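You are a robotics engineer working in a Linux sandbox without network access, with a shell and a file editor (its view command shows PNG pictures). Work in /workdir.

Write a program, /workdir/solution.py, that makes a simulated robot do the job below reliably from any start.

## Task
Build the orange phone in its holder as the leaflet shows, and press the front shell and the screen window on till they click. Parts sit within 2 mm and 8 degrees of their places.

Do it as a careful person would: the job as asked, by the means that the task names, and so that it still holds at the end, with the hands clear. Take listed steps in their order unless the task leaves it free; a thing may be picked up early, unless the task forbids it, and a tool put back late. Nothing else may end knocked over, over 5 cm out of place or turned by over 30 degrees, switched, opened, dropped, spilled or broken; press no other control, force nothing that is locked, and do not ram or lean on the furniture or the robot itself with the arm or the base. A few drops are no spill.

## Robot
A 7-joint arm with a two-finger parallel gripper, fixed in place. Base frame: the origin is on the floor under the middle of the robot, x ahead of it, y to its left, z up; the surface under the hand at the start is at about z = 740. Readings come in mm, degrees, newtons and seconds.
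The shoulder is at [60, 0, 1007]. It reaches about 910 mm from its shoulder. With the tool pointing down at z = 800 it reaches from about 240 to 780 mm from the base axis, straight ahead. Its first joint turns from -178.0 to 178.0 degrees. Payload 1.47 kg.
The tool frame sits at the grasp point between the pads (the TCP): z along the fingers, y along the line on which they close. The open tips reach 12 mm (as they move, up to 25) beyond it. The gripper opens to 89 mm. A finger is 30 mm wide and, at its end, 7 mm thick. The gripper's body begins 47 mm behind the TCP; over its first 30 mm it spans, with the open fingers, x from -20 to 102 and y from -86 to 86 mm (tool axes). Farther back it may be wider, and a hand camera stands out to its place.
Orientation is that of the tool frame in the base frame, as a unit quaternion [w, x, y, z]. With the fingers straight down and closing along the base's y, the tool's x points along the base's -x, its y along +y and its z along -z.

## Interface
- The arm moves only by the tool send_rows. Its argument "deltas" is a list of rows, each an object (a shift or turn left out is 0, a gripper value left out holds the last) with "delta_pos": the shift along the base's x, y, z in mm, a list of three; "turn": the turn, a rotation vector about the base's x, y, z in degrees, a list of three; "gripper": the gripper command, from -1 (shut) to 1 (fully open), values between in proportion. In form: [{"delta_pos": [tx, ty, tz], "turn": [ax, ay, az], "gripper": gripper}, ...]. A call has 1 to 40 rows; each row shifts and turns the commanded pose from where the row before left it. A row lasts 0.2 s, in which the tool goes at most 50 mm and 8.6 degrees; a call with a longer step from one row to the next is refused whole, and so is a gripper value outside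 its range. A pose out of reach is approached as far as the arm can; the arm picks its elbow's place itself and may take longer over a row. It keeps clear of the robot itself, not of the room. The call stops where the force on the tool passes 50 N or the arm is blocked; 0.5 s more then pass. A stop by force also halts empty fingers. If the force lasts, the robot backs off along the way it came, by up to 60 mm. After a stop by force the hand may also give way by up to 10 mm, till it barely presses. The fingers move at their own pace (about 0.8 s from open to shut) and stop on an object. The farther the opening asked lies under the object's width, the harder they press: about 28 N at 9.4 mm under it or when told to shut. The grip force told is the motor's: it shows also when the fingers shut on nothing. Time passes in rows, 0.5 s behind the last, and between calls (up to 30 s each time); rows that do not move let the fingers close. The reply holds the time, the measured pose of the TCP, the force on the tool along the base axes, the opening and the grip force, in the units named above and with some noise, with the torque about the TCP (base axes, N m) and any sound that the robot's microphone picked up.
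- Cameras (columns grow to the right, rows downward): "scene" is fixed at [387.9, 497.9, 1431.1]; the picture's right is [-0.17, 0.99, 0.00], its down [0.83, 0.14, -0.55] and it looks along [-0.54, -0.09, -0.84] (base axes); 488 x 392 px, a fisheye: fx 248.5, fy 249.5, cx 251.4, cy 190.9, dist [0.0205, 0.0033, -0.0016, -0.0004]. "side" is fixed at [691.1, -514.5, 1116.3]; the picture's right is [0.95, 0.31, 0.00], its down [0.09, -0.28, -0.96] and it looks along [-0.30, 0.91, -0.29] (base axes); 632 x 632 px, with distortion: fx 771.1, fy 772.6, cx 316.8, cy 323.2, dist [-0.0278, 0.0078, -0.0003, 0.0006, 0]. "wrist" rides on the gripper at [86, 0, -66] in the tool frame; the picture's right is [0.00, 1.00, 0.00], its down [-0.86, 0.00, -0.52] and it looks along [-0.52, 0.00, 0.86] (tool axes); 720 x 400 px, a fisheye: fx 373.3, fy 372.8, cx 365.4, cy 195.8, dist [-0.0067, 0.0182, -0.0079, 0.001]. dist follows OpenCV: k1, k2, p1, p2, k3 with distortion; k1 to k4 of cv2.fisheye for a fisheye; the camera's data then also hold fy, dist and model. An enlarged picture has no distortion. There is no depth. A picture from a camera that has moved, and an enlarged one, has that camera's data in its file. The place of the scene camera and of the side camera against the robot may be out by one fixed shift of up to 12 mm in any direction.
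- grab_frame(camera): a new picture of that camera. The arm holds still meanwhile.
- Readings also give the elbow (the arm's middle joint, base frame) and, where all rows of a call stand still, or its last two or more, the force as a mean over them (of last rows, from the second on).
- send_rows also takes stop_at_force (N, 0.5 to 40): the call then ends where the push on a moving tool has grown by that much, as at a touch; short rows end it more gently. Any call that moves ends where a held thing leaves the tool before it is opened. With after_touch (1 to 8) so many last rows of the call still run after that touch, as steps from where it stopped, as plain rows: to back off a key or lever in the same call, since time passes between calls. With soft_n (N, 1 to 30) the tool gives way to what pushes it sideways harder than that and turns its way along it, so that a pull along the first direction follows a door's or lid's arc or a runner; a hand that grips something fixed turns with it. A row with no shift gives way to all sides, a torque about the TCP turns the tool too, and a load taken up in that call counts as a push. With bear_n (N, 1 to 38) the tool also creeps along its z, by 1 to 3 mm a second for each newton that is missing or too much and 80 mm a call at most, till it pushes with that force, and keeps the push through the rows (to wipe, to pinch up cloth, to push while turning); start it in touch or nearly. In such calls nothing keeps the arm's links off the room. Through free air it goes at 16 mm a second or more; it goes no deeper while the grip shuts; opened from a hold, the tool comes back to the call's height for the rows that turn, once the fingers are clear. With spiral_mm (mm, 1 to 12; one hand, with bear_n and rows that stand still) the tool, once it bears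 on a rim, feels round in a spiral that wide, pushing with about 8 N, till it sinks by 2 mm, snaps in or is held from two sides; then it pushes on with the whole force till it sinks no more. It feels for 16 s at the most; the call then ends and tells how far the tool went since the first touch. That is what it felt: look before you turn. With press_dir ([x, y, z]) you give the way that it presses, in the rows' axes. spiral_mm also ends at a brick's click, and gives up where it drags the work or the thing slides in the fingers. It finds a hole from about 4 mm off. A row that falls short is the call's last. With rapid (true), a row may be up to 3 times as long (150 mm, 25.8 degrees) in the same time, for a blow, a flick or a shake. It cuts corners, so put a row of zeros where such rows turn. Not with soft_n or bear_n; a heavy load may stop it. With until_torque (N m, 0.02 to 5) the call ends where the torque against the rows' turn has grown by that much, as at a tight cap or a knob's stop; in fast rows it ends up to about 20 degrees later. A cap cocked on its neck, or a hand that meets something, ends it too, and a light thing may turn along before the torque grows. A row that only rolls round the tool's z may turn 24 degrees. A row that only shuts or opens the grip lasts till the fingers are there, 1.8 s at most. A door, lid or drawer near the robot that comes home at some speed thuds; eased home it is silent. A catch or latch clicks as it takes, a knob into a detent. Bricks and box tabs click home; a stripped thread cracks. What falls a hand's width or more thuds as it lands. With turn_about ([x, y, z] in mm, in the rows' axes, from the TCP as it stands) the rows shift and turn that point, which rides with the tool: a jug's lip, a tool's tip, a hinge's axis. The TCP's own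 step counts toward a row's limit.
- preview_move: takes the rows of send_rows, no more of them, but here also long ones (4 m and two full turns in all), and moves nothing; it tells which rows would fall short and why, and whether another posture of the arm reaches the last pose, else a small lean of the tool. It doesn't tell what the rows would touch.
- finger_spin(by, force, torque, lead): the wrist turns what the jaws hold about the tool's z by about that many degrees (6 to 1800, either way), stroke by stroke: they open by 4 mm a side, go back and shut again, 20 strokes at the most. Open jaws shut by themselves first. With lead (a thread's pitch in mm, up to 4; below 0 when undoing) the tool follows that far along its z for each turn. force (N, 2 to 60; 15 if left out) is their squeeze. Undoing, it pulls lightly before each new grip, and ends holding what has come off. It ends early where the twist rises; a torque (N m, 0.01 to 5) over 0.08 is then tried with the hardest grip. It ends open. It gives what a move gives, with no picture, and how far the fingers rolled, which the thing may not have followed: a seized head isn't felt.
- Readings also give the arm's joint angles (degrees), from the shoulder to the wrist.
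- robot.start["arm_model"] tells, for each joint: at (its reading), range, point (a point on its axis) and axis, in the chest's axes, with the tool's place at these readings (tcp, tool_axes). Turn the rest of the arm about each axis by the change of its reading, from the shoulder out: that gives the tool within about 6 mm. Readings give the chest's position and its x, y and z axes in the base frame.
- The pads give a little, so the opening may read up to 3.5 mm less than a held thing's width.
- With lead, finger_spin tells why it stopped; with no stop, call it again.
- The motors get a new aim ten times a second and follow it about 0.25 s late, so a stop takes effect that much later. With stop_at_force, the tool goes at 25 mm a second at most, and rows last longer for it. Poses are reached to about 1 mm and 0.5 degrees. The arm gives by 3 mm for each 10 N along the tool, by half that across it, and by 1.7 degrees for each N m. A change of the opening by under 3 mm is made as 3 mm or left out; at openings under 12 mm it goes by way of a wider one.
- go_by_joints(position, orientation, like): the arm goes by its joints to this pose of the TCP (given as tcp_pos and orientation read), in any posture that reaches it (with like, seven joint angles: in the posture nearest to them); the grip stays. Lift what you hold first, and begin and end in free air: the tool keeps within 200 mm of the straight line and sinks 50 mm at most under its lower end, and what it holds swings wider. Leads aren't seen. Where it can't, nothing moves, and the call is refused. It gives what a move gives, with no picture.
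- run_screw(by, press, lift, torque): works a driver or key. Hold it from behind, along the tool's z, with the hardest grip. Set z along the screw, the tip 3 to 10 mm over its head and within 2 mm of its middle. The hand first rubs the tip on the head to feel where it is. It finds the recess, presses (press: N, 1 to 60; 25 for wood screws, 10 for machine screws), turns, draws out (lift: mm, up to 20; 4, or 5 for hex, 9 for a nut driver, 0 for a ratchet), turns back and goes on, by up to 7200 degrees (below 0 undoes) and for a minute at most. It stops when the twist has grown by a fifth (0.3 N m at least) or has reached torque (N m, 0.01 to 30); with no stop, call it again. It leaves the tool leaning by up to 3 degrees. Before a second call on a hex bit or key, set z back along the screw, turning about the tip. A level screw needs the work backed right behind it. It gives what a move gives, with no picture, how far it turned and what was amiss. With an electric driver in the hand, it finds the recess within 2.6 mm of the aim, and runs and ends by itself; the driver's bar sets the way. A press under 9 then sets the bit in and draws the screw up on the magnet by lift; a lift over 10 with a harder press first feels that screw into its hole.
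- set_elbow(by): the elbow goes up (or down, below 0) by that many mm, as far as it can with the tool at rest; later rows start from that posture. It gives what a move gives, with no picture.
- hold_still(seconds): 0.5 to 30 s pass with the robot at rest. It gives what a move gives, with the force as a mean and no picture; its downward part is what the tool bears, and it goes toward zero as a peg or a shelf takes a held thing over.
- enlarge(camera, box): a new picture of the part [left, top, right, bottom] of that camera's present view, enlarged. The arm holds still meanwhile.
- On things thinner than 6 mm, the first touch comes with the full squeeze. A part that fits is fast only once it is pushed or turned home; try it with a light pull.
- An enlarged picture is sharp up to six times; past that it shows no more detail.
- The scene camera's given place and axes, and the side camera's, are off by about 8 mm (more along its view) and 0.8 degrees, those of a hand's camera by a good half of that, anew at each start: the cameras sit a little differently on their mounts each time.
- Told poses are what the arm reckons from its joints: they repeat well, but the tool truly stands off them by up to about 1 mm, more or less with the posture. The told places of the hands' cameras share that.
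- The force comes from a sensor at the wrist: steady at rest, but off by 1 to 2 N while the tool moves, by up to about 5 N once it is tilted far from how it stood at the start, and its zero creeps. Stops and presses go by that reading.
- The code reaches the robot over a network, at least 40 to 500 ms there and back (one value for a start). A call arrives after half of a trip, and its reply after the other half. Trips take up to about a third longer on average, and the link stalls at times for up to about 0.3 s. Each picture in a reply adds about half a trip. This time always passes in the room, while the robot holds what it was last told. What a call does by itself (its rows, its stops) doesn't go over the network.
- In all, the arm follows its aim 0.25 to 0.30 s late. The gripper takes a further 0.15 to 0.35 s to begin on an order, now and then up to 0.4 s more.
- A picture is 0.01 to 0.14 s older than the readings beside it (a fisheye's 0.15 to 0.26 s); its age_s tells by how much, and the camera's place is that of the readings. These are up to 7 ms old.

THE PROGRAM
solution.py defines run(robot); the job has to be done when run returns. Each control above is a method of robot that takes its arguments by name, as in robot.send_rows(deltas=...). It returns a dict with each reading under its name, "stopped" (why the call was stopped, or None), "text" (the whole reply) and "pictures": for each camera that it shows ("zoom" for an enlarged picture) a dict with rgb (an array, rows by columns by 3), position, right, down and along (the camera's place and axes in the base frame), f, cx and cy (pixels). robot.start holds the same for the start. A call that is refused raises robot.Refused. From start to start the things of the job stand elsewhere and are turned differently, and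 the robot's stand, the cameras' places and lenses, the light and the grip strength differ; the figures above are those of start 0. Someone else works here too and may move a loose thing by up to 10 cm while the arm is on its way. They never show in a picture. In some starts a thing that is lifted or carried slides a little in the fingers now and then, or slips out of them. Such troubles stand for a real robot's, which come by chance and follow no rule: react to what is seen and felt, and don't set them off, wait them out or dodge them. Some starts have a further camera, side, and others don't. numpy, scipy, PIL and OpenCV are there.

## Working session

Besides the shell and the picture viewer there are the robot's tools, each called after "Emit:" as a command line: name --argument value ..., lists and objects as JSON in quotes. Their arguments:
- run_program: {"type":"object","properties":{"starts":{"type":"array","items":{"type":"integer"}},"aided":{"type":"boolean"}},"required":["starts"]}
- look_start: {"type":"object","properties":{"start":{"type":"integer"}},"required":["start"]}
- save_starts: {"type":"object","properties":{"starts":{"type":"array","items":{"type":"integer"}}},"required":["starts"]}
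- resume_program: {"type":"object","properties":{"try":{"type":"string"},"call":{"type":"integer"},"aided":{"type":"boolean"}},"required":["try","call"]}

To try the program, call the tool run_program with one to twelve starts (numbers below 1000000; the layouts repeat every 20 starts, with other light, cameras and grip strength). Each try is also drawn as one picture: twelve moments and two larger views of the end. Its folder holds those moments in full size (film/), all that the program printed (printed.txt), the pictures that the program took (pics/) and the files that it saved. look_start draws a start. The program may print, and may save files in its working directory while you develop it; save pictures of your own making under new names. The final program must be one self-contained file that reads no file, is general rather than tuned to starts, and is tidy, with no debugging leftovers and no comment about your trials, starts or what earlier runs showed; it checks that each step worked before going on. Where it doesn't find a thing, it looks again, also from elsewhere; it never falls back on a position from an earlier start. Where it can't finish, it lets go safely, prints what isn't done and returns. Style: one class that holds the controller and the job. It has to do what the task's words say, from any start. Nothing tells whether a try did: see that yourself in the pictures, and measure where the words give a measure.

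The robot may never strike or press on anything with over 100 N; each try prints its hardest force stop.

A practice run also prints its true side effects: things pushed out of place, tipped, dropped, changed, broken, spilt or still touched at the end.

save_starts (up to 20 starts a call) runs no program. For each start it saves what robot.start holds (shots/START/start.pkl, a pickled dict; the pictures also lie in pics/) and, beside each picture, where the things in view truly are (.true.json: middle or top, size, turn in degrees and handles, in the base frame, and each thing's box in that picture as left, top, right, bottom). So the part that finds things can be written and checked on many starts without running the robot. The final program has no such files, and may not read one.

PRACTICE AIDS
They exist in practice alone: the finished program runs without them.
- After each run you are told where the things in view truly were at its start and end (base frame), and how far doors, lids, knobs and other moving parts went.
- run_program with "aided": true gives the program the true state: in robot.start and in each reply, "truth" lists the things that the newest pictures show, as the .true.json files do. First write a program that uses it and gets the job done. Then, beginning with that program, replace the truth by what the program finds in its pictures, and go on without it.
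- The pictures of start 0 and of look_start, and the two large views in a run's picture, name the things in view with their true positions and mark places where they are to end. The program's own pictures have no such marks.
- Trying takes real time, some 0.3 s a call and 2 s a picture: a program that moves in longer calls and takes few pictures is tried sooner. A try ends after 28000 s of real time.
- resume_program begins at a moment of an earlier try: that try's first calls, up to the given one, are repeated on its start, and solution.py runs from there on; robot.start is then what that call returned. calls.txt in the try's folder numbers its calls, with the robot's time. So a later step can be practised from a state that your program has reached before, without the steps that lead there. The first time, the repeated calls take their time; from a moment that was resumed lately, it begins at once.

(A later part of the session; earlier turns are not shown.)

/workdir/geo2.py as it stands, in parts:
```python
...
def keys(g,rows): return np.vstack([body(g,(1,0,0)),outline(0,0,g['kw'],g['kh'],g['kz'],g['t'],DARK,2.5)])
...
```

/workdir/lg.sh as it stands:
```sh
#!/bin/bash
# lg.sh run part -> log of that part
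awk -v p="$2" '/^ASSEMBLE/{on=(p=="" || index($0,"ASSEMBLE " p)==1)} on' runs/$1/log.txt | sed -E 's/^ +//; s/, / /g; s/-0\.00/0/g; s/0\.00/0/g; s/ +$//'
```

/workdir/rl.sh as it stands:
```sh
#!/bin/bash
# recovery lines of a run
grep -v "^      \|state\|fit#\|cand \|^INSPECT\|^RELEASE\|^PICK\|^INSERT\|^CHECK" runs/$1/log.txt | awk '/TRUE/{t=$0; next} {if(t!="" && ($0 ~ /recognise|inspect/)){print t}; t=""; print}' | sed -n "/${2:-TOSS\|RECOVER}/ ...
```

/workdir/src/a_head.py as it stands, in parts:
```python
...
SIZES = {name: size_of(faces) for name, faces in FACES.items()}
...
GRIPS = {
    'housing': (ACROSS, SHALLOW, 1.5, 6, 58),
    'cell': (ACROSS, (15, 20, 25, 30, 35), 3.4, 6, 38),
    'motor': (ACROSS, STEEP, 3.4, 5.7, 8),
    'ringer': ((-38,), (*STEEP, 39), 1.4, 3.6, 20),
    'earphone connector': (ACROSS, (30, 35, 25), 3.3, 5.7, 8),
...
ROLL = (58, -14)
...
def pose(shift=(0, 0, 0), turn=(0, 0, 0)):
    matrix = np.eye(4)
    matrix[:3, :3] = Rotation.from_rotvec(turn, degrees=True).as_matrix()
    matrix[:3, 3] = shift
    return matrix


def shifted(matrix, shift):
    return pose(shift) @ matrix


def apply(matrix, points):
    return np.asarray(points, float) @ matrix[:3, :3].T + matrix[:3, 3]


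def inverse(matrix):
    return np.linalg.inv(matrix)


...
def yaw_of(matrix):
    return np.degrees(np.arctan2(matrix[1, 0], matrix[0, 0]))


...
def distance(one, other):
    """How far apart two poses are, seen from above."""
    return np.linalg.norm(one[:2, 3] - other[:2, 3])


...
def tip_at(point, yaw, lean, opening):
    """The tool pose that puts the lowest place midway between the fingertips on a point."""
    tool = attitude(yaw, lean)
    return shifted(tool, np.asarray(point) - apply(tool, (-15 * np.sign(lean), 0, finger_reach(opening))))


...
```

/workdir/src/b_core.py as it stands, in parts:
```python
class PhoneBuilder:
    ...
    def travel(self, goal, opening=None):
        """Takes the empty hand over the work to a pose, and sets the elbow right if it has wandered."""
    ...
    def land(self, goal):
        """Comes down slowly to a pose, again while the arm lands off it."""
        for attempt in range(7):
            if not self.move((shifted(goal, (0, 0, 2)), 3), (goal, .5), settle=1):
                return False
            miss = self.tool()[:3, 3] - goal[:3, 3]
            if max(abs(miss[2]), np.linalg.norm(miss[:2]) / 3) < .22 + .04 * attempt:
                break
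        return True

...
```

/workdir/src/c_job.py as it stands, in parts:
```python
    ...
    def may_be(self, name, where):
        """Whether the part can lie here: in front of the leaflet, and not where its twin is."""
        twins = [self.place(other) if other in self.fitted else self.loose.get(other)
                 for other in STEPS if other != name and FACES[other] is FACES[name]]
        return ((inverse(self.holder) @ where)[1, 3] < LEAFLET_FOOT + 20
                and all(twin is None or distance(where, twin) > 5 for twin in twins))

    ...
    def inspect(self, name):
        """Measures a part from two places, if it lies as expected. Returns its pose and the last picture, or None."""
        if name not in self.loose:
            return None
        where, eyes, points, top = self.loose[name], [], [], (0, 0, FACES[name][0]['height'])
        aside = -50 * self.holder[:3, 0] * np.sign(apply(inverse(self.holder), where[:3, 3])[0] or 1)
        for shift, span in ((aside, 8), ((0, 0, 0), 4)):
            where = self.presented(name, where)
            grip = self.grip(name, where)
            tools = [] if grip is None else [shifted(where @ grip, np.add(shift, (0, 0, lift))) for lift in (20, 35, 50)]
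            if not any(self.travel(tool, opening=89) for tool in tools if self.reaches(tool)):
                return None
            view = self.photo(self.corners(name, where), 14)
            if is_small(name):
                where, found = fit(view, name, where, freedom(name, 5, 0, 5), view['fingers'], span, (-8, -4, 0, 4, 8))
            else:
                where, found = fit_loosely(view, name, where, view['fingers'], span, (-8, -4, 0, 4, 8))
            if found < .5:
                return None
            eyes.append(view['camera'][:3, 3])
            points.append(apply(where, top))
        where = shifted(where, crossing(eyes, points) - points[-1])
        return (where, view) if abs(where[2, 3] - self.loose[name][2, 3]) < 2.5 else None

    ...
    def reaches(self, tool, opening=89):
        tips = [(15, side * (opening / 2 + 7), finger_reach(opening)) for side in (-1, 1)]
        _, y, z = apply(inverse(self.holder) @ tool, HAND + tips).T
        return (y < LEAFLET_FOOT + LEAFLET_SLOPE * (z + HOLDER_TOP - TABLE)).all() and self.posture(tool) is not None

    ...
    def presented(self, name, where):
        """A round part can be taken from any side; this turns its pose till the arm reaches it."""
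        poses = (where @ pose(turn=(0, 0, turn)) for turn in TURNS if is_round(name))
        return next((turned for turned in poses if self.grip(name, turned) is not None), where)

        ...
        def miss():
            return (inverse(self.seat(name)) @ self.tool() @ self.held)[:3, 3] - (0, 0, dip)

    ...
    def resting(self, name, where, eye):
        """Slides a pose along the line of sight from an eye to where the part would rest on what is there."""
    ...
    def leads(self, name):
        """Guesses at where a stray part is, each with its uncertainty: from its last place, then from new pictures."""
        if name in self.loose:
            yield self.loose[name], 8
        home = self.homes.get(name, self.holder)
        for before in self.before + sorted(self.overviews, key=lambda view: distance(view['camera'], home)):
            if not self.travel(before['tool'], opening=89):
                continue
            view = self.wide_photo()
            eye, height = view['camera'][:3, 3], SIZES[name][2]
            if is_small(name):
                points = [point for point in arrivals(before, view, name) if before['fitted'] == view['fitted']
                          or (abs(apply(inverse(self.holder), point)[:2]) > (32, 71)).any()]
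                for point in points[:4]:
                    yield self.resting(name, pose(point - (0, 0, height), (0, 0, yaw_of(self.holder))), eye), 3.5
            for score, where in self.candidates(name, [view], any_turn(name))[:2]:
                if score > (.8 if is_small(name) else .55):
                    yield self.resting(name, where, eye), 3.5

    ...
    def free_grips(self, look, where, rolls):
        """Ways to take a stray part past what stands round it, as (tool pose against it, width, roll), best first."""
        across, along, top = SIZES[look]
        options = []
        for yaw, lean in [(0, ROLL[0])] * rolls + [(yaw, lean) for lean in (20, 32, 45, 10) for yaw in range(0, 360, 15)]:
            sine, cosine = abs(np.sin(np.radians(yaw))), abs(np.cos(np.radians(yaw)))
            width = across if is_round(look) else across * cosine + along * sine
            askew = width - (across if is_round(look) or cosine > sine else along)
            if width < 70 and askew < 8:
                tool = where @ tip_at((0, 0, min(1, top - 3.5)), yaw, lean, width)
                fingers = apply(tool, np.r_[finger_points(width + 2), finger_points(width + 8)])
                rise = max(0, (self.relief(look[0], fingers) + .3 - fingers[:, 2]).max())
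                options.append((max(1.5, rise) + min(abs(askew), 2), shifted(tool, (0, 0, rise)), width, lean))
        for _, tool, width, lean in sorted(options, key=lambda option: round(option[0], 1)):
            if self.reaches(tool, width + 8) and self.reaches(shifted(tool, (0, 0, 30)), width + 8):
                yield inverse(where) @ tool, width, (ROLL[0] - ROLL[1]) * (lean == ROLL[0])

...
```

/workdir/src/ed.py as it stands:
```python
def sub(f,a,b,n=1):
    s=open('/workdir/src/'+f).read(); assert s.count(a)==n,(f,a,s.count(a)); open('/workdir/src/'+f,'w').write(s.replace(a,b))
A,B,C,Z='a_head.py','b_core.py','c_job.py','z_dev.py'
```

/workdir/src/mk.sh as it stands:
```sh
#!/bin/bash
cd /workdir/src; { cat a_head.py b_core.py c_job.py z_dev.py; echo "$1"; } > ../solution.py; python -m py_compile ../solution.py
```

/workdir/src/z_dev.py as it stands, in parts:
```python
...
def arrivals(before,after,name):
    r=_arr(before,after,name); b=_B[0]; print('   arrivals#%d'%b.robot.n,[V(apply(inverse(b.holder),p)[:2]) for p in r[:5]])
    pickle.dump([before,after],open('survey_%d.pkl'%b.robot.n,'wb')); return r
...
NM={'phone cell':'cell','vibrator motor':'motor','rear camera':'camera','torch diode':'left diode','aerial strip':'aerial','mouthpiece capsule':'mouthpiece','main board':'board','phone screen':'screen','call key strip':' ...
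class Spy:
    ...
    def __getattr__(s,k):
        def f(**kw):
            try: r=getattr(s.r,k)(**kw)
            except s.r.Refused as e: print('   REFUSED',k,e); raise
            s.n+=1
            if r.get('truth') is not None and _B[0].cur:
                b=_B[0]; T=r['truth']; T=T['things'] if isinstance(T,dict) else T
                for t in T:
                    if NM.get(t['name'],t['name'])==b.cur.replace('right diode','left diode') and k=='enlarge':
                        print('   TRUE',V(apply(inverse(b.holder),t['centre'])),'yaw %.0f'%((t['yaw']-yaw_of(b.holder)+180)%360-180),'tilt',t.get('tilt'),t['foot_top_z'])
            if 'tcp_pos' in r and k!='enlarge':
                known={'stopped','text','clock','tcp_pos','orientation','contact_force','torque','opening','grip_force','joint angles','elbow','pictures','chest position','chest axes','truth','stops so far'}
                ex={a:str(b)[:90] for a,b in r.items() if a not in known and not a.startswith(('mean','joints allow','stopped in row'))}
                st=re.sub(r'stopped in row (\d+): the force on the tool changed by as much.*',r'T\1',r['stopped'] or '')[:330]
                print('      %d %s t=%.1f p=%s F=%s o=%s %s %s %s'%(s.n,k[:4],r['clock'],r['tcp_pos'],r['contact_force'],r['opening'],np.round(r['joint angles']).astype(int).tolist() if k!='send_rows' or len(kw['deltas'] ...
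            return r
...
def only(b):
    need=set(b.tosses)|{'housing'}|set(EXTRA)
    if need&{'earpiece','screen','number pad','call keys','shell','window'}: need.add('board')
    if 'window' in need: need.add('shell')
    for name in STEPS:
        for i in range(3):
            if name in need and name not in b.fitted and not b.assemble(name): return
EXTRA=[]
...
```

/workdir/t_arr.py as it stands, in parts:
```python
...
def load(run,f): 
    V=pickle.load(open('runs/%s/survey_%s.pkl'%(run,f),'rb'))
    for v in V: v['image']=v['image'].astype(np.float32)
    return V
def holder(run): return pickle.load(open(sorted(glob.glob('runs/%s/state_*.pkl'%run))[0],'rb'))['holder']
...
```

```bash
cd /workdir; ./rl.sh 026_start1009 | head -120
```

```text
TOSS earphone connector [118.8 -21.7 0] 25
RECOVER earphone connector
   arrivals#94 ['[117.4 -21]']
EXAMINE [117.3 -21.5 -4][-0.0 -0.0 0] 3.5
   TRUE [117.3 -22.0 -1] yaw -46 tilt 0 [746.0, 752.0]
   recognise 0.8 top [117.4 -22.3 -5][-0.0 -0.0 -46]
   examine ('top', '[117.4 -22.4 -3][-0.0 -0.0 -46]')
RESCUE ('earphone connector', 'top') [117.4 -22.4 -3][-0.0 -0.0 -46] 0
   grips [(-180, 20, '1.0'), (-180, 10, '1.0'), (-90, 10, '1.0'), (-90, 20, '3.1'), (-105, 20, '1.0')]
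   touch False tip -4.1 proud -12.1
   touch True part-seat [-191.5 -31.2 -5] [-0.0 -0.1 -1]
EXAMINE [-210.2 16.2 -4][-0.0 -0.0 -1] 8
   TRUE [-210.6 15.6 -1] yaw -1 tilt 0 [746.0, 752.0]
   recognise 1.1 top [-211.0 16.3 -5][-0.0 -0.0 -1]
   examine ('top', '[-211.0 16.2 -5][-0.0 -0.0 -1]')
   recover True
=> earphone connector False off  picks 1 touches 1 t=312 real 198
ASSEMBLE earphone connector
   TRUE [-171.9 -46.0 -1] yaw -0 tilt 0 [746.0, 752.0]
   inspect None
RECOVER earphone connector
EXAMINE [-211.0 16.2 -4][-0.0 -0.0 -1] 8
   TRUE [-171.9 -46.0 -1] yaw -0 tilt 0 [746.0, 752.0]
   recognise 0.0 back [-211.1 16.1 -4][-0.0 -0.0 -52]
   examine None
   arrivals#133 ['[-171.1 -45]']
EXAMINE [-170.7 -44.5 -4][-0.0 -0.0 0] 3.5
   TRUE [-171.9 -46.0 -1] yaw -0 tilt 0 [746.0, 752.0]
   recognise 1.1 top [-171.7 -45.8 -5][-0.0 -0.0 0]
   examine ('top', '[-171.7 -45.8 -3][-0.0 -0.0 0]')
RESCUE ('earphone connector', 'top') [-171.7 -45.8 -3][-0.0 -0.0 0] 0
   grips [(0, 20, '1.0'), (-180, 20, '1.0'), (-90, 20, '1.0'), (0, 32, '1.0'), (90, 32, '1.0')]
   touch False tip -3.6 proud -11.6
   touch True part-seat [-191.4 -31.7 -5] [-0.3 0.1 -1]
EXAMINE [-210.1 15.8 -4][-0.0 -0.0 -1] 8
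   TRUE [-210.6 15.6 -1] yaw -1 tilt 0 [746.0, 752.0]
   recognise 1.1 top [-209.9 15.5 -5][-0.0 -0.0 -1]
   examine ('top', '[-209.9 15.6 -2][-0.0 -0.0 -1]')
   recover True
=> earphone connector False off  picks 1 touches 2 t=394 real 325
ASSEMBLE earphone connector
   TRUE [-210.6 15.6 -1] yaw -1 tilt 0 [746.0, 752.0]
   inspect [-210.1 15.4 -4][-0.0 -0.0 -1]
   touch True tip -4.0 proud -12.0
   pick True low 3.3 lean 30 dz 0
   touch False part-seat [-0.0 0.2 0] [0.2 0.2 -0]
   insert True
   touch True tip 7.5 proud -0.4
   check True
=> earphone connector True off [-0.0 0] picks 2 touches 3 t=449 real 413
ASSEMBLE left diode
   TRUE [157.3 -109.0 5] yaw 1 tilt 0 [753.0, 759.0]
   inspect [97.2 -109.8 1][-0.0 -0.0 1]
   touch True tip -4.4 proud -12.4
   pick True low 1.6 lean 30 dz 0
TOSS left diode [-23.7 47.3 0] 0
RECOVER left diode
   arrivals#207 ['[-49.2 5]', '[99.8 -112]']
EXAMINE [-50.4 6.3 -10][-0.0 0.0 -0] 3.5
   TRUE [157.3 -109.0 5] yaw 1 tilt 0 [753.0, 759.0]
   recognise 1.3 top [-51.6 6.3 -10][-0.0 0.0 34]
   examine ('top', '[-51.6 6.2 -9][-0.0 0.0 34]')
RESCUE ('left diode', 'top') [-51.6 6.2 -9][-0.0 0.0 34] 0
   grips [(90, 10, '3.8'), (30, 20, '1.3'), (45, 20, '1.0'), (60, 20, '1.0'), (75, 20, '1.0')]
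   touch False tip -6.5 proud -14.5
EXAMINE [-51.6 6.2 -9][-0.0 0.0 34] 8
   TRUE [157.3 -109.0 5] yaw 1 tilt 0 [753.0, 759.0]
   recognise 1.3 top [-49.8 3.8 -10][-0.0 0.0 34]
   examine ('top', '[-49.8 3.8 -11][-0.0 0.0 34]')
RESCUE ('left diode', 'top') [-49.8 3.8 -11][-0.0 0.0 34] 0
   grips [(45, 20, '1.0'), (60, 20, '1.0'), (75, 20, '2.0'), (45, 32, '1.2'), (60, 32, '1.0')]
   touch True tip -10.5 proud -18.5
   touch True part-seat [-199.6 -43.7 -7] [-0.2 -0.1 -1]
EXAMINE [-210.7 16.2 -4][-0.0 0.0 -1] 8
   TRUE [157.3 -109.0 5] yaw 1 tilt 0 [753.0, 759.0]
   recognise 1.3 top [-210.7 15.9 -4][-0.0 0.0 -1]
   examine ('top', '[-210.7 15.9 -5][-0.0 0.0 -1]')
   recover True
=> left diode False off  picks 1 touches 1 t=616 real 236
ASSEMBLE left diode
   TRUE [157.3 -109.0 5] yaw 1 tilt 0 [753.0, 759.0]
   inspect None
RECOVER left diode
EXAMINE [-210.7 15.9 -4][-0.0 0.0 -1] 8
   TRUE [157.3 -109.0 5] yaw 1 tilt 0 [753.0, 759.0]
   recognise 1.3 top [-210.7 16.2 -4][-0.0 0.0 -1]
   examine ('top', '[-210.7 16.2 -3][-0.0 0.0 -1]')
RESCUE ('left diode', 'top') [-210.7 16.2 -3][-0.0 0.0 -1] 0
   grips [(0, 20, '1.0'), (90, 20, '1.0'), (-180, 20, '1.0'), (-90, 20, '1.0'), (0, 32, '1.0')]
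   touch False tip -4.1 proud -12.1
   touch True part-seat [-199.4 -44.2 -5] [-0.0 0.0 -1]
EXAMINE [-210.5 15.8 -4][-0.0 0.0 -1] 8
   TRUE [157.3 -109.0 5] yaw 1 tilt 0 [753.0, 759.0]
   recognise 1.3 top [-210.5 16.2 -4][-0.0 0.0 -1]
   examine ('top', '[-210.5 16.1 -4][-0.0 0.0 -1]')
   recover True
=> left diode False off  picks 1 touches 2 t=692 real 342
ASSEMBLE left diode
   TRUE [157.3 -109.0 5] yaw 1 tilt 0 [753.0, 759.0]
   inspect None
RECOVER left diode
EXAMINE [-210.5 16.1 -4][-0.0 0.0 -1] 8
   TRUE [157.3 -109.0 5] yaw 1 tilt 0 [753.0, 759.0]
   recognise 1.3 top [-210.4 16.2 -4][-0.0 0.0 -1]
   examine ('top', '[-210.4 16.1 -4][-0.0 0.0 -1]')
RESCUE ('left diode', 'top') [-210.4 16.1 -4][-0.0 0.0 -1] 0
   grips [(0, 20, '1.0'), (90, 20, '1.0'), (-180, 20, '1.0'), (-90, 20, '1.0'), (0, 32, '1.0')]
   touch False tip -4.3 proud -12.3
   touch True part-seat [-199.0 -43.8 -6] [-0.0 0.0 -1]
EXAMINE [-210.0 16.2 -4][-0.0 0.0 -1] 8
   TRUE [157.3 -109.0 5] yaw 1 tilt 0 [753.0, 759.0]
   recognise 1.3 top [-211.0 16.6 -4][-0.0 0.0 -1]
   examine ('top', '[-211.0 16.4 -5][-0.0 0.0 -1]')
   recover True
=> left diode False off  picks 1 touches 3 t=758 real 439
ASSEMBLE right diode
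   TRUE [157.3 -109.0 5] yaw 1 tilt 0 [753.0, 759.0]
   inspect [157.5 -108.7 2][-0.0 -0.0 1]
   touch True tip -4.3 proud -12.3
   pick True low 2.0 lean 30 dz 0
```

```bash
cd /workdir; ./lg.sh 026_start1009 "left diode" | grep -v "^[0-9]* send\|state" | cut -c1-200 | tail -60
```

```text
grips [(0 20 '1.0') (90 20 '1.0') (-180 20 '1.0') (-90 20 '1.0') (0 32 '1.0')]
TRUE [-210.82 15.48 -1.76] yaw 178 tilt 0 [746.0 752.0]
TRUE [157.33 -109.00 5.24] yaw 1 tilt 0 [753.0 759.0]
touch False tip -4.19 proud -12.19
touch True part-seat [-199.44 -44.21 -5.40] [0 0 -1.68]
RELEASE left diode
EXAMINE [-210.51 15.85 -4.76][0 0 -1.67] 8
TRUE [-210.12 16.19 -1.76] yaw 178 tilt 0 [746.0 752.0]
TRUE [157.33 -109.00 5.24] yaw 1 tilt 0 [753.0 759.0]
fit#82 left diode/top f=1.00 d=[-0.04 0.41 0.31] [0 0 0.18] at [-210.54 16.26 -4.45] [0 0 -1.49]
fit#83 left diode/back f=1.00 d=[-0.04 0.41 -0.22] [0 0 0.17] at [-210.54 16.26 -4.98] [0 0 -1.49]
fit#84 left diode/side f=0.50 d=[-0.16 2.62 -0.33] [0 0 0.47] at [-210.59 18.47 -5.09] [0 0 -1.19]
recognise 1.30 top [-210.54 16.26 -4.45][0 0 -1.49]
280 go_b t=688.6 p=[364.2 396.2 859.7] F=[0.5 -0.2 0.9] o=88.8 [-32 38 84 138 -90 34 72]
TRUE [-210.12 16.19 -1.76] yaw 178 tilt 0 [746.0 752.0]
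TRUE [157.33 -109.00 5.24] yaw 1 tilt 0 [753.0 759.0]
fit#85 left diode/top f=1.00 d=[0.14 -0.29 0] [0 0 -0.04] at [-210.41 15.97 -4.45] [0 0 -1.53]
examine ('top' '[-210.54 16.11 -4.95][0 0 -1.49]')
recover True
=> left diode False off  picks 1 touches 2 t=692 real 342
ASSEMBLE left diode
TRUE [-210.12 16.19 -1.76] yaw 178 tilt 0 [746.0 752.0]
TRUE [157.33 -109.00 5.24] yaw 1 tilt 0 [753.0 759.0]
INSPECT left diode
TRUE [-210.12 16.19 -1.76] yaw 178 tilt 0 [746.0 752.0]
TRUE [157.33 -109.00 5.24] yaw 1 tilt 0 [753.0 759.0]
fit#86 left diode f=0 d=[0 0 0] [0 0 0] at [-210.54 16.11 -4.76] [0 0 -1.49]
inspect None
RECOVER left diode
EXAMINE [-210.54 16.11 -4.76][0 0 -1.49] 8
TRUE [-210.12 16.19 -1.76] yaw 178 tilt 0 [746.0 752.0]
TRUE [157.33 -109.00 5.24] yaw 1 tilt 0 [753.0 759.0]
fit#87 left diode/top f=1.00 d=[0.12 0.11 0.41] [0 0 -0.11] at [-210.42 16.22 -4.35] [0 0 -1.60]
fit#88 left diode/back f=1.00 d=[0.12 0.11 -0.13] [0 0 -0.11] at [-210.42 16.22 -4.89] [0 0 -1.60]
fit#89 left diode/side f=0.66 d=[0.11 -2.03 -0.35] [0 0 0.27] at [-210.49 14.08 -5.11] [0 0 -1.21]
recognise 1.30 top [-210.42 16.22 -4.35][0 0 -1.60]
TRUE [-210.12 16.19 -1.76] yaw 178 tilt 0 [746.0 752.0]
TRUE [157.33 -109.00 5.24] yaw 1 tilt 0 [753.0 759.0]
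fit#90 left diode/top f=1.00 d=[-0.04 -0.07 0] [0 0 0.15] at [-210.46 16.16 -4.35] [0 0 -1.45]
examine ('top' '[-210.42 16.19 -4.21][0 0 -1.60]')
RESCUE ('left diode' 'top') [-210.42 16.19 -4.21][0 0 -1.60] 0
grips [(0 20 '1.0') (90 20 '1.0') (-180 20 '1.0') (-90 20 '1.0') (0 32 '1.0')]
TRUE [-210.12 16.19 -1.76] yaw 178 tilt 0 [746.0 752.0]
TRUE [157.33 -109.00 5.24] yaw 1 tilt 0 [753.0 759.0]
touch False tip -4.30 proud -12.30
touch True part-seat [-199.00 -43.80 -6.21] [0 0 -1.62]
RELEASE left diode
EXAMINE [-210.07 16.26 -4.76][0 0 -1.60] 8
TRUE [-211.53 16.19 -1.76] yaw 179 tilt 0 [746.0 752.0]
TRUE [157.33 -109.00 5.24] yaw 1 tilt 0 [753.0 759.0]
fit#91 left diode/top f=1.00 d=[-0.96 0.40 0.52] [0 0 0.28] at [-211.02 16.69 -4.24] [0 0 -1.32]
fit#92 left diode/back f=1.00 d=[-0.97 0.40 -0.01] [0 0 0.28] at [-211.02 16.69 -4.77] [0 0 -1.32]
fit#93 left diode/side f=0.50 d=[-1.03 2.61 -0.39] [0 0 0.57] at [-211.03 18.90 -5.15] [0 0 -1.03]
recognise 1.30 top [-211.02 16.69 -4.24][0 0 -1.32]
TRUE [-211.53 16.19 -1.76] yaw 179 tilt 0 [746.0 752.0]
TRUE [157.33 -109.00 5.24] yaw 1 tilt 0 [753.0 759.0]
fit#94 left diode/top f=1.00 d=[0.39 -0.55 0] [0 0 0.06] at [-210.64 16.13 -4.24] [0 0 -1.26]
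examine ('top' '[-211.03 16.40 -5.62][0 0 -1.32]')
recover True
=> left diode False off  picks 1 touches 3 t=758 real 439
```

```bash
cd /workdir; cat vf.py; python vf.py 026_start1009 86; ./lg.sh 026_start1009 "left diode" | grep -B8 -A2 "fit#86"
```

```text
# vf.py run fitnumbers... [-c cols] [-s size] [-z margin] [-n]
import sys,pickle,os
exec(open('/workdir/src/a_head.py').read())
a=sys.argv[1:]; o=dict(c=4,s=480,z=14,n=0)
for k in list(o):
    if '-'+k in a: i=a.index('-'+k); o[k]=int(a[i+1]); del a[i:i+2]
tiles=[]; run=None
for x in a:
    if not x.split(',')[0].isdigit(): run=x; continue
    ns=[int(t) for t in x.split(',')]; ds=[pickle.load(open('/workdir/runs/%s/fit%04d.pkl'%(run,n),'rb')) for n in ns]
    d=ds[0]; v=d['view']; im=cv2.imread('/workdir/runs/%s/img%04d.jpg'%(run,v['id']))[:,:,::-1]; v['image']=im
    w,l,h=SIZES[d['name']]; P=project(v,apply(d['M'],[(x*(w/2+o['z']),y*(l/2+o['z']),z) for x in(-1,1) for y in(-1,1) for z in(0,h)])).clip(0,im.shape[0])
    half=np.ptp(P,axis=0).max()/2; mid=(P.min(0)+P.max(0))/2; k=o['s']/(2*half)
    A=np.array([[k,0,-(mid[0]-half)*k],[0,k,-(mid[1]-half)*k]]); t=cv2.warpAffine(np.ascontiguousarray(im[:,:,::-1]),A,(o['s'],o['s']),flags=cv2.INTER_CUBIC)
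    t=(255*(t/255.)**.75).astype(np.uint8)
    for d,col in zip(ds,[(0,255,0),(255,0,255),(0,255,255)]):
        if o['n']: break
        ol=outline_of(d['name']); eye=v['camera'][:3,3]; near=((apply(inverse(d['M']),eye)[:2]-ol[:,:2])*ol[:,2:4]).sum(1)>0
        pl=apply(d['M'],np.c_[ol[:,:2],np.where(near,ol[:,5],ol[:,4])]); hid=hidden(pl,eye,d['solids'])
        for p,hh in zip(project(v,pl)@A[:,:2].T+A[:,2],hid): cv2.circle(t,tuple((p*4).astype(int).tolist()),4,(0,0,255) if hh else col,-1,shift=2)
    cv2.putText(t,'%s #%s %s %.2f'%(run.split('start')[1],x,ds[0]['name'],ds[0]['f']),(4,16),0,.5,(0,255,255),1); tiles.append(t)
while len(tiles)%o['c']: tiles.append(tiles[0]*0)
cv2.imwrite('/workdir/v/a.png',np.vstack([np.hstack(tiles[i:i+o['c']]) for i in range(0,len(tiles),o['c'])]))
state 282
283 send t=695.2 p=[450.5 342.1 955.0] F=[0.1 0.0 0.7] o=88.8 [-54 42 100 132 -69 40 42]
TRUE [-210.12 16.19 -1.76] yaw 178 tilt 0 [746.0 752.0]
TRUE [157.33 -109.00 5.24] yaw 1 tilt 0 [753.0 759.0]
INSPECT left diode
285 send t=700.3 p=[431.8 389.6 797.2] F=[0.0 0.2 1.1] o=88.8 [15 46 53 102 -66 78 142]
TRUE [-210.12 16.19 -1.76] yaw 178 tilt 0 [746.0 752.0]
TRUE [157.33 -109.00 5.24] yaw 1 tilt 0 [753.0 759.0]
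fit#86 left diode f=0 d=[0 0 0] [0 0 0] at [-210.54 16.11 -4.76] [0 0 -1.49]
inspect None
RECOVER left diode
```

View /workdir/v/a.png

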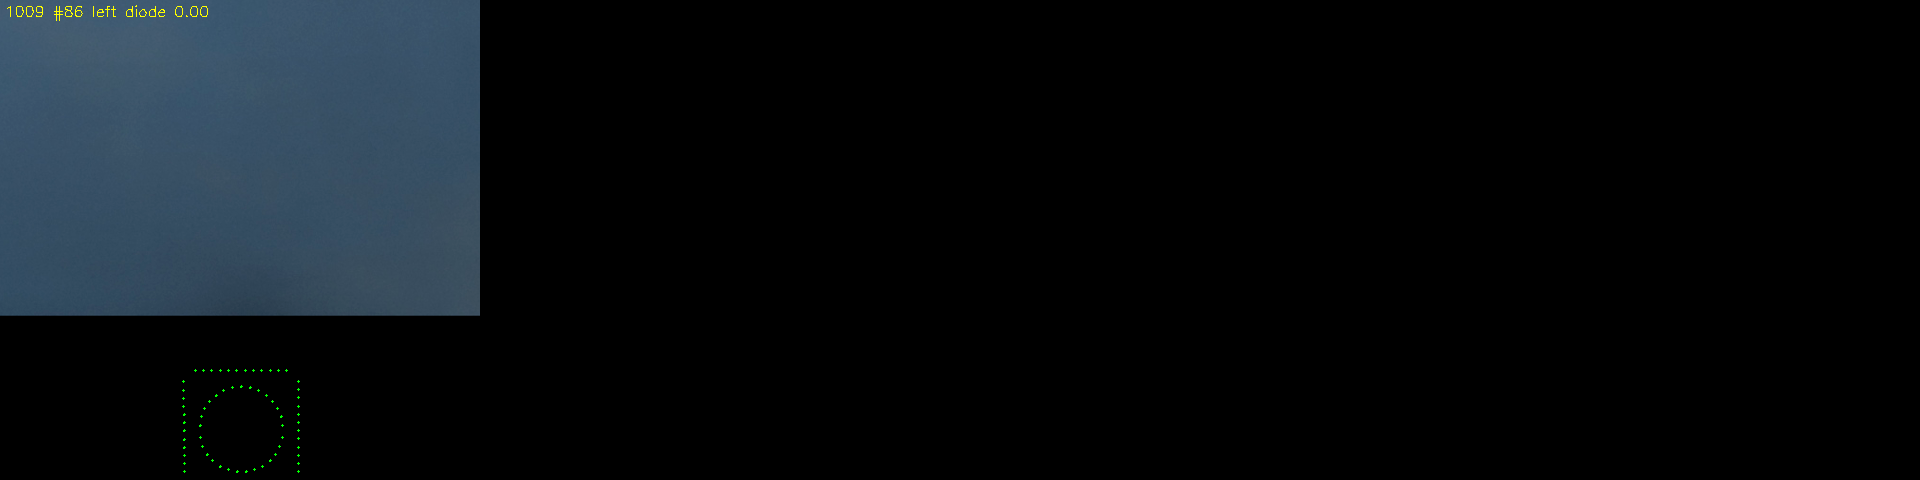

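```bash
cd /workdir; ./lg.sh 026_start1004 "ringer" | grep -v "state" | cut -c1-260 | head -70
```

```text
ASSEMBLE ringer
74 send t=192.1 p=[481.9 -168.6 941.5] F=[-0.2 -0.5 0.1] o=88.7 [93 30 -121 144 67 42 -74]
TRUE [169.71 83.83 5.81] yaw 5 tilt 0 [753.0 759.0]
INSPECT ringer
76 send t=196.1 p=[549.1 -209.9 803.7] F=[-0.3 -0.1 0.2] o=88.7 [44 41 -62 128 75 22 -35]
TRUE [169.71 83.83 5.81] yaw 5 tilt 0 [753.0 759.0]
fit#22 ringer f=0.84 d=[0.26 0.38 0] [0 0 0] at [169.64 83.75 2.81] [0 0 0.01]
78 send t=199.8 p=[549.4 -260.6 803.3] F=[-0.4 -0.3 0.5] o=88.7 [35 42 -60 124 77 25 -42]
TRUE [169.71 83.83 5.81] yaw 5 tilt 0 [753.0 759.0]
fit#23 ringer f=0.89 d=[0.06 -0.15 0] [0 0 0] at [169.70 83.60 2.81] [0 0 0.01]
inspect [169.67 83.63 2.63][0 0 0.01]
PICK ringer
80 send t=201.8 p=[549.2 -260.2 799.1] F=[-0.2 0.0 0.3] o=29.6
81 send t=203.1 p=[549.3 -260.1 792.1] F=[-0.2 -0.1 0.1] o=29.6
82 send t=210.1 p=[549.1 -259.7 774.9] F=[-0.7 0.1 1.0] o=30.0  T31
touch True tip -4.04 proud -12.04
fit#24 ringer f=0.85 d=[0.06 0.01 0] [0 0 0] at [169.72 83.63 2.96] [0 0 0.01]
83 send t=212.7 p=[549.5 -259.8 784.0] F=[-0.4 0.0 0.2] o=29.6
84 send t=214.7 p=[549.3 -260.0 782.9] F=[-0.5 -0.5 -0.1] o=29.6
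85 send t=216.6 p=[549.4 -260.0 784.2] F=[-0.5 -0.2 0.6] o=29.6
86 send t=218.6 p=[549.4 -260.5 784.2] F=[-0.4 0.0 0.5] o=29.6
87 send t=220.6 p=[549.5 -260.6 782.9] F=[-0.1 -0.3 0.3] o=29.6
88 send t=222.5 p=[549.5 -260.3 784.0] F=[0.1 -0.2 0.5] o=29.6
89 send t=224.8 p=[549.9 -261.1 787.9] F=[-0.2 0.0 2.1] o=9.7  stopped in row 1: the held thing left the tool; the commanded pose is now the measured one
pick False low 5.82 lean 25 dz 0
RELEASE ringer
90 send t=226.1 p=[550.2 -261.1 788.0] F=[0.1 0.0 3.1] o=15.6
91 send t=227.7 p=[550.0 -261.2 805.0] F=[-0.1 -0.3 0.6] o=15.6
RECOVER ringer
EXAMINE [169.38 83.37 2.81][0 0 0.01] 8
92 send t=232.2 p=[509.2 -258.8 824.4] F=[-0.1 -0.4 0.4] o=88.3 [24 24 -57 131 85 33 -100]
TRUE [183.71 81.83 2.81] yaw 15 tilt 30 [745.0 762.0]
fit#25 ringer/top f=0.19 d=[1.09 -0.10 -0.19] [0 0 0] at [170.47 83.27 2.61] [0 0 0.01]
fit#26 ringer/back f=0.21 d=[-1.28 -2.73 -0.07] [0 0 0] at [168.10 80.64 2.73] [0 0 0.01]
fit#27 ringer/side f=0.48 d=[4.04 4.23 0.14] [0 0 3.85] at [173.42 87.60 2.95] [0 0 3.86]
recognise 0.24 side [173.42 87.60 2.95][0 0 3.86]
examine None
94 send t=236.9 p=[481.4 -169.4 941.6] F=[-0.1 -0.4 0.7] o=88.3 [12 -20 -38 150 5 19 -31]
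TRUE [183.71 81.83 2.81] yaw 15 tilt 30 [745.0 762.0]
arrivals#95 ['[10.41 181.89]' '[37.57 226.15]' '[131.36 138.21]' '[214.04 51.47]' '[77.30 -89.80]']
EXAMINE [9.45 183.60 -10.19][0 0 0] 3.5
examine None
EXAMINE [36.98 228.47 -10.19][0 0 0] 3.5
examine None
EXAMINE [132.07 139.33 -10.19][0 0 0] 3.5
96 send t=239.4 p=[481.4 -169.4 941.6] F=[0.0 -0.3 0.6] o=88.3
97 go_b t=242.5 p=[481.5 -169.1 941.6] F=[-0.3 -0.2 0.6] o=88.3 [80 44 -114 142 77 57 -79]
98 send t=246.1 p=[565.0 -221.6 811.2] F=[0.0 -0.5 0.2] o=88.3 [40 46 -70 125 98 48 -93]
TRUE [183.71 81.83 2.81] yaw 15 tilt 30 [745.0 762.0]
fit#28 ringer/top f=0.20 d=[-1.11 0.67 0.01] [0 0 0] at [130.96 140 -10.18] [0 0 0]
fit#29 ringer/back f=0.22 d=[-0.74 0.63 -0.06] [0 0 0] at [131.33 139.96 -10.25] [0 0 0]
fit#30 ringer/side f=0.45 d=[0.37 -0.12 -0.25] [0 0 -0.05] at [132.44 139.21 -10.44] [0 0 -0.05]
recognise 0.42 side [132.44 139.21 -10.44][0 0 -0.05]
examine None
EXAMINE [213.12 51.51 -4.19][0 0 0] 3.5
100 send t=250.2 p=[477.5 -302.7 817.2] F=[0.1 -0.3 0.4] o=88.3 [30 43 -75 130 94 55 -106]
TRUE [183.71 81.83 2.81] yaw 15 tilt 30 [745.0 762.0]
fit#31 ringer/top f=0.10 d=[0.52 0.55 0.02] [0 0 0] at [213.63 52.06 -4.18] [0 0 0]
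fit#32 ringer/back f=0.14 d=[-1.82 0.85 -0.01] [0 0 0] at [211.30 52.37 -4.21] [0 0 0]
fit#33 ringer/side f=0.40 d=[0.13 2.63 0.02] [0 0 -84.95] at [213.25 54.15 -4.17] [0 0 -84.95]
recognise 0.20 side [213.25 54.15 -4.17][0 0 -84.95]
examine None
cand ringer [('0.91' '[183.55 81.72]' 0) ('0.63' '[132.35 -105.67]' 0) ('0.60' '[192.02 -103.23]' 0)]
EXAMINE [186.13 82.33 -4.19][0 0 0] 3.5
102 send t=254.5 p=[508.2 -275.3 817.0] F=[-0.1 -0.3 0.3] o=88.3 [34 43 -74 129 96 52 -102]
TRUE [183.71 81.83 2.81] yaw 15 tilt 30 [745.0 762.0]
fit#34 ringer/top f=0.23 d=[-2.64 -0.56 0.15] [0 0 0] at [183.50 81.76 -4.04] [0 0 0]
fit#35 ringer/back f=0.68 d=[-3.65 -0.52 0.77] [0 0 0] at [182.49 81.81 -3.42] [0 0 0]
fit#36 ringer/side f=0.23 d=[1.66 -0.98 -0.01] [0 0 63.94] at [187.79 81.34 -4.21] [0 0 63.94]
recognise 0.84 back [182.49 81.81 -3.42][0 0 0]
```

```bash
cd /workdir; cat vs.py; ls runs/026_start1004/survey*; python vs.py 600 2 026_start1004/survey_95
```

```text
# vs.py size cols file[:index] ...
import sys,pickle,cv2,numpy as np
S,C=int(sys.argv[1]),int(sys.argv[2]); T=[]
for a in sys.argv[3:]:
    f,*i=a.split(':'); V=pickle.load(open('runs/%s.pkl'%f,'rb'))
    for k in ([int(x) for x in i] or range(len(V))):
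        t=cv2.resize(V[k]['image'][:,:,::-1],(S,S),interpolation=cv2.INTER_AREA); cv2.putText(t,a[-14:]+' %d'%k,(4,16),0,.5,(0,255,255),1); T.append(t)
while len(T)%C: T.append(T[0]*0)
cv2.imwrite('v/a.png',np.vstack([np.hstack(T[i:i+C]) for i in range(0,len(T),C)]))
runs/026_start1004/survey_0.pkl
runs/026_start1004/survey_95.pkl
```

View /workdir/v/a.png

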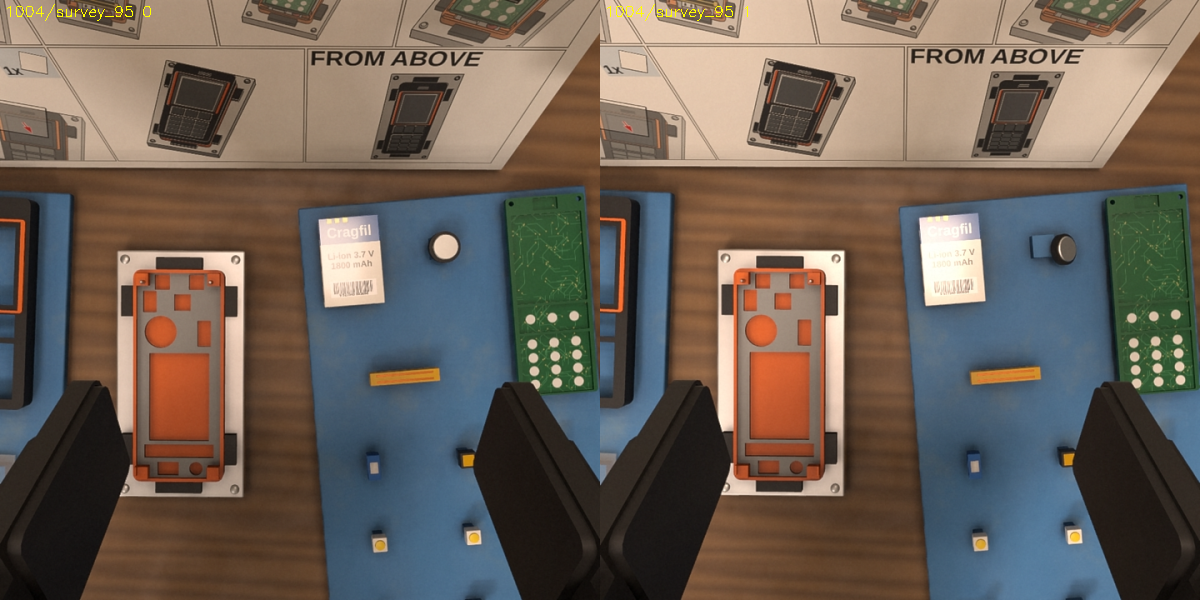

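```bash
cd /workdir; for d in runs/02[2-5]_*; do [ -f $d/log.txt ] && awk -v d=$(basename $d) '/^ASSEMBLE/{p=$0} /^(PICK|INSERT|CHECK|RELEASE|RECOVER)/{ph=$1} /held thing left/{print d, p, ph, $3, $4,$5,$6}' $d/log.txt; done | sed 's/ASSEMBLE //' | cut -c1-120
```

```text
023_start45 motor INSERT t=276.4 p=[472.7, -179.8, 801.3]
024_start66 mouthpiece PICK t=584.1 p=[316.5, -284.6, 785.3]
024_start77 earphone connector INSERT t=373.1 p=[580.1, 178.4, 800.3]
025_start80 right diode INSERT t=553.5 p=[502.3, 168.0, 799.3]
025_start82 screen PICK t=924.0 p=[299.2, 311.9, 796.1]
025_start84 earpiece INSERT t=971.4 p=[351.5, -249.8, 798.5]
025_start84 screen INSERT t=1115.9 p=[437.9, 33.0, 794.3]
025_start85 cell PICK t=187.0 p=[540.6, -253.9, 799.0]
025_start86 left diode INSERT t=523.7 p=[510.0, -190.9, 799.9]
025_start89 earphone connector INSERT t=388.1 p=[580.5, 232.7, 800.8]
025_start91 right diode INSERT t=531.5 p=[547.6, 198.4, 798.9]
025_start93 call keys INSERT t=1001.8 p=[559.5, 220.1, 802.7]
025_start93 window PICK t=1580.9 p=[582.9, 248.3, 793.9]
025_start98 motor INSERT t=247.5 p=[493.3, 344.3, 791.4]
025_start98 earphone connector INSERT t=395.2 p=[558.8, 206.3, 800.7]
```

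```bash
cd /workdir/src; cat > e7.py <<'EOF'
from ed import *
sub(C,"""        aside = -50 * self.holder[:3, 0] * np.sign(apply(inverse(self.holder), where[:3, 3])[0] or 1)
        for shift, span in ((aside, 8), ((0, 0, 0), 4)):
            where = self.presented(name, where)
            grip = self.grip(name, where)
            tools = [] if grip is None else [shifted(where @ grip, np.add(shift, (0, 0, lift))) for lift in (20, 35, 50)]
            if not any(self.travel(tool, opening=89) for tool in tools if self.reaches(tool)):
                return None
""","""        for aside, span in ((50, 8), (0, 4)):
            where = self.presented(name, where)
            grip = self.grip(name, where)
            if grip is None:
                return None
            beside = sorted((where @ grip @ pose((0, side, 0)) for side in {aside, -aside}),
                            key=lambda tool: distance(tool, self.holder))
            tools = [shifted(tool, (0, 0, lift)) for tool in beside for lift in (20, 35, 50)]
            if not any(self.travel(tool, opening=89) for tool in tools if self.reaches(tool)):
                return None
""")
sub(C,"abs(where[2, 3] - self.loose[name][2, 3]) < 2.5","abs(where[2, 3] - self.loose[name][2, 3]) < 3.2")
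sub(C,"""        across, along, top = SIZES[look]
        options = []
        for yaw, lean in [(0, ROLL[0])] * rolls + [(yaw, lean) for lean in (20, 32, 45, 10) for yaw in range(0, 360, 15)]:""",
"""        across, along, top = SIZES[look]
        top = GRIPS[look[0]][3] if look[1] == 'top' else top
        options, ways = [], [(yaw, lean) for lean in (20, 32, 45, 10) for yaw in range(0, 360, 15)]
        for yaw, lean in [(0, ROLL[0]), *ways] if rolls else ways:""")
sub(C,"""                tool = where @ tip_at((0, 0, min(1, top - 3.5)), yaw, lean, width)
""","""                low = min(1, top - 3.5)
                tool = where @ tip_at((0, 0, low), yaw, lean, width)
""")
sub(C,"""                options.append((max(1.5, rise) + min(abs(askew), 2), shifted(tool, (0, 0, rise)), width, lean))""",
"""                cost = 2 * max(0, low + rise + 2.3 - top) + .3 * max(1.5, rise) + min(abs(askew), 2)
                options.append((cost, shifted(tool, (0, 0, rise)), width, lean))""")
sub(C,"""                points = [point for point in arrivals(before, view, name) if before['fitted'] == view['fitted']
                          or (abs(apply(inverse(self.holder), point)[:2]) > (32, 71)).any()]
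                for point in points[:4]:
                    yield self.resting(name, pose(point - (0, 0, height), (0, 0, yaw_of(self.holder))), eye), 3.5
""","""                guesses = [pose(point - (0, 0, height), (0, 0, yaw_of(self.holder)))
                           for point in arrivals(before, view, name) if before['fitted'] == view['fitted']
                           or (abs(apply(inverse(self.holder), point)[:2]) > (32, 71)).any()]
                for guess in [guess for guess in guesses if self.may_be(name, guess)][:4]:
                    yield self.resting(name, guess, eye), 3.5
""")
sub(B,"""        \"\"\"Comes down slowly to a pose, again while the arm lands off it.\"\"\"
        for attempt in range(7):""","""        \"\"\"Comes down slowly to a pose, again while the arm lands off it. Too low does less harm than too high.\"\"\"
        for attempt in range(9):""")
sub(B,"""            if max(abs(miss[2]), np.linalg.norm(miss[:2]) / 3) < .22 + .04 * attempt:""",
"""            if -.22 - .1 * attempt < miss[2] < .22 + .02 * attempt and np.linalg.norm(miss[:2]) < .66 + .12 * attempt:""")
sub(Z,"for i in range(3):\n            if name in need","for i in range(5):\n            if name in need")
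sub(Z,"""                for t in T:
                    if NM.get""","""                T=sorted(T,key=lambda t:np.linalg.norm(np.subtract(t['centre'],b.reply['tcp_pos'])))
                for t in T:
                    if NM.get""")
sub(Z,"""t.get('tilt'),t['foot_top_z'])""","""t.get('tilt'),t['foot_top_z']); break""")
EOF
python e7.py; cat >> z_dev.py <<'EOF'
BIG=['cell','board','screen','number pad','call keys','earpiece','shell','window','housing']
EOF
./mk.sh "short(); TOSS=lambda g:[str(x) for x in g.choice(SMALL,2,replace=False)]+[str(g.choice(['cell','cell','board','screen','number pad','call keys','earpiece','housing']))]"; grep -n "cell\|NM=" z_dev.py | head; python - <<'EOF'
import pickle
T=pickle.load(open('/workdir/src/truth.pkl','rb'))
k=list(T)[0]; print(type(T[k])); print(T[k].keys() if isinstance(T[k],dict) else [t['name'] for t in T[k]])
EOF
```

```text
24:NM={'phone cell':'cell','vibrator motor':'motor','rear camera':'camera','torch diode':'left diode','aerial strip':'aerial','mouthpiece capsule':'mouthpiece','main board':'board','phone screen':'screen','call key strip':'call keys','rear housing':'housing'}
124:SMALL=[n for n in HOUSING_POCKETS if n!='cell']
125:BIG=['cell','board','screen','number pad','call keys','earpiece','shell','window','housing']
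<class 'dict'>
dict_keys(['housing', 'cell', 'ringer', 'motor', 'camera', 'left diode', 'earphone connector', 'aerial', 'charging connector', 'mouthpiece', 'board', 'screen', 'earpiece', 'call keys', 'number pad', 'window'])
```

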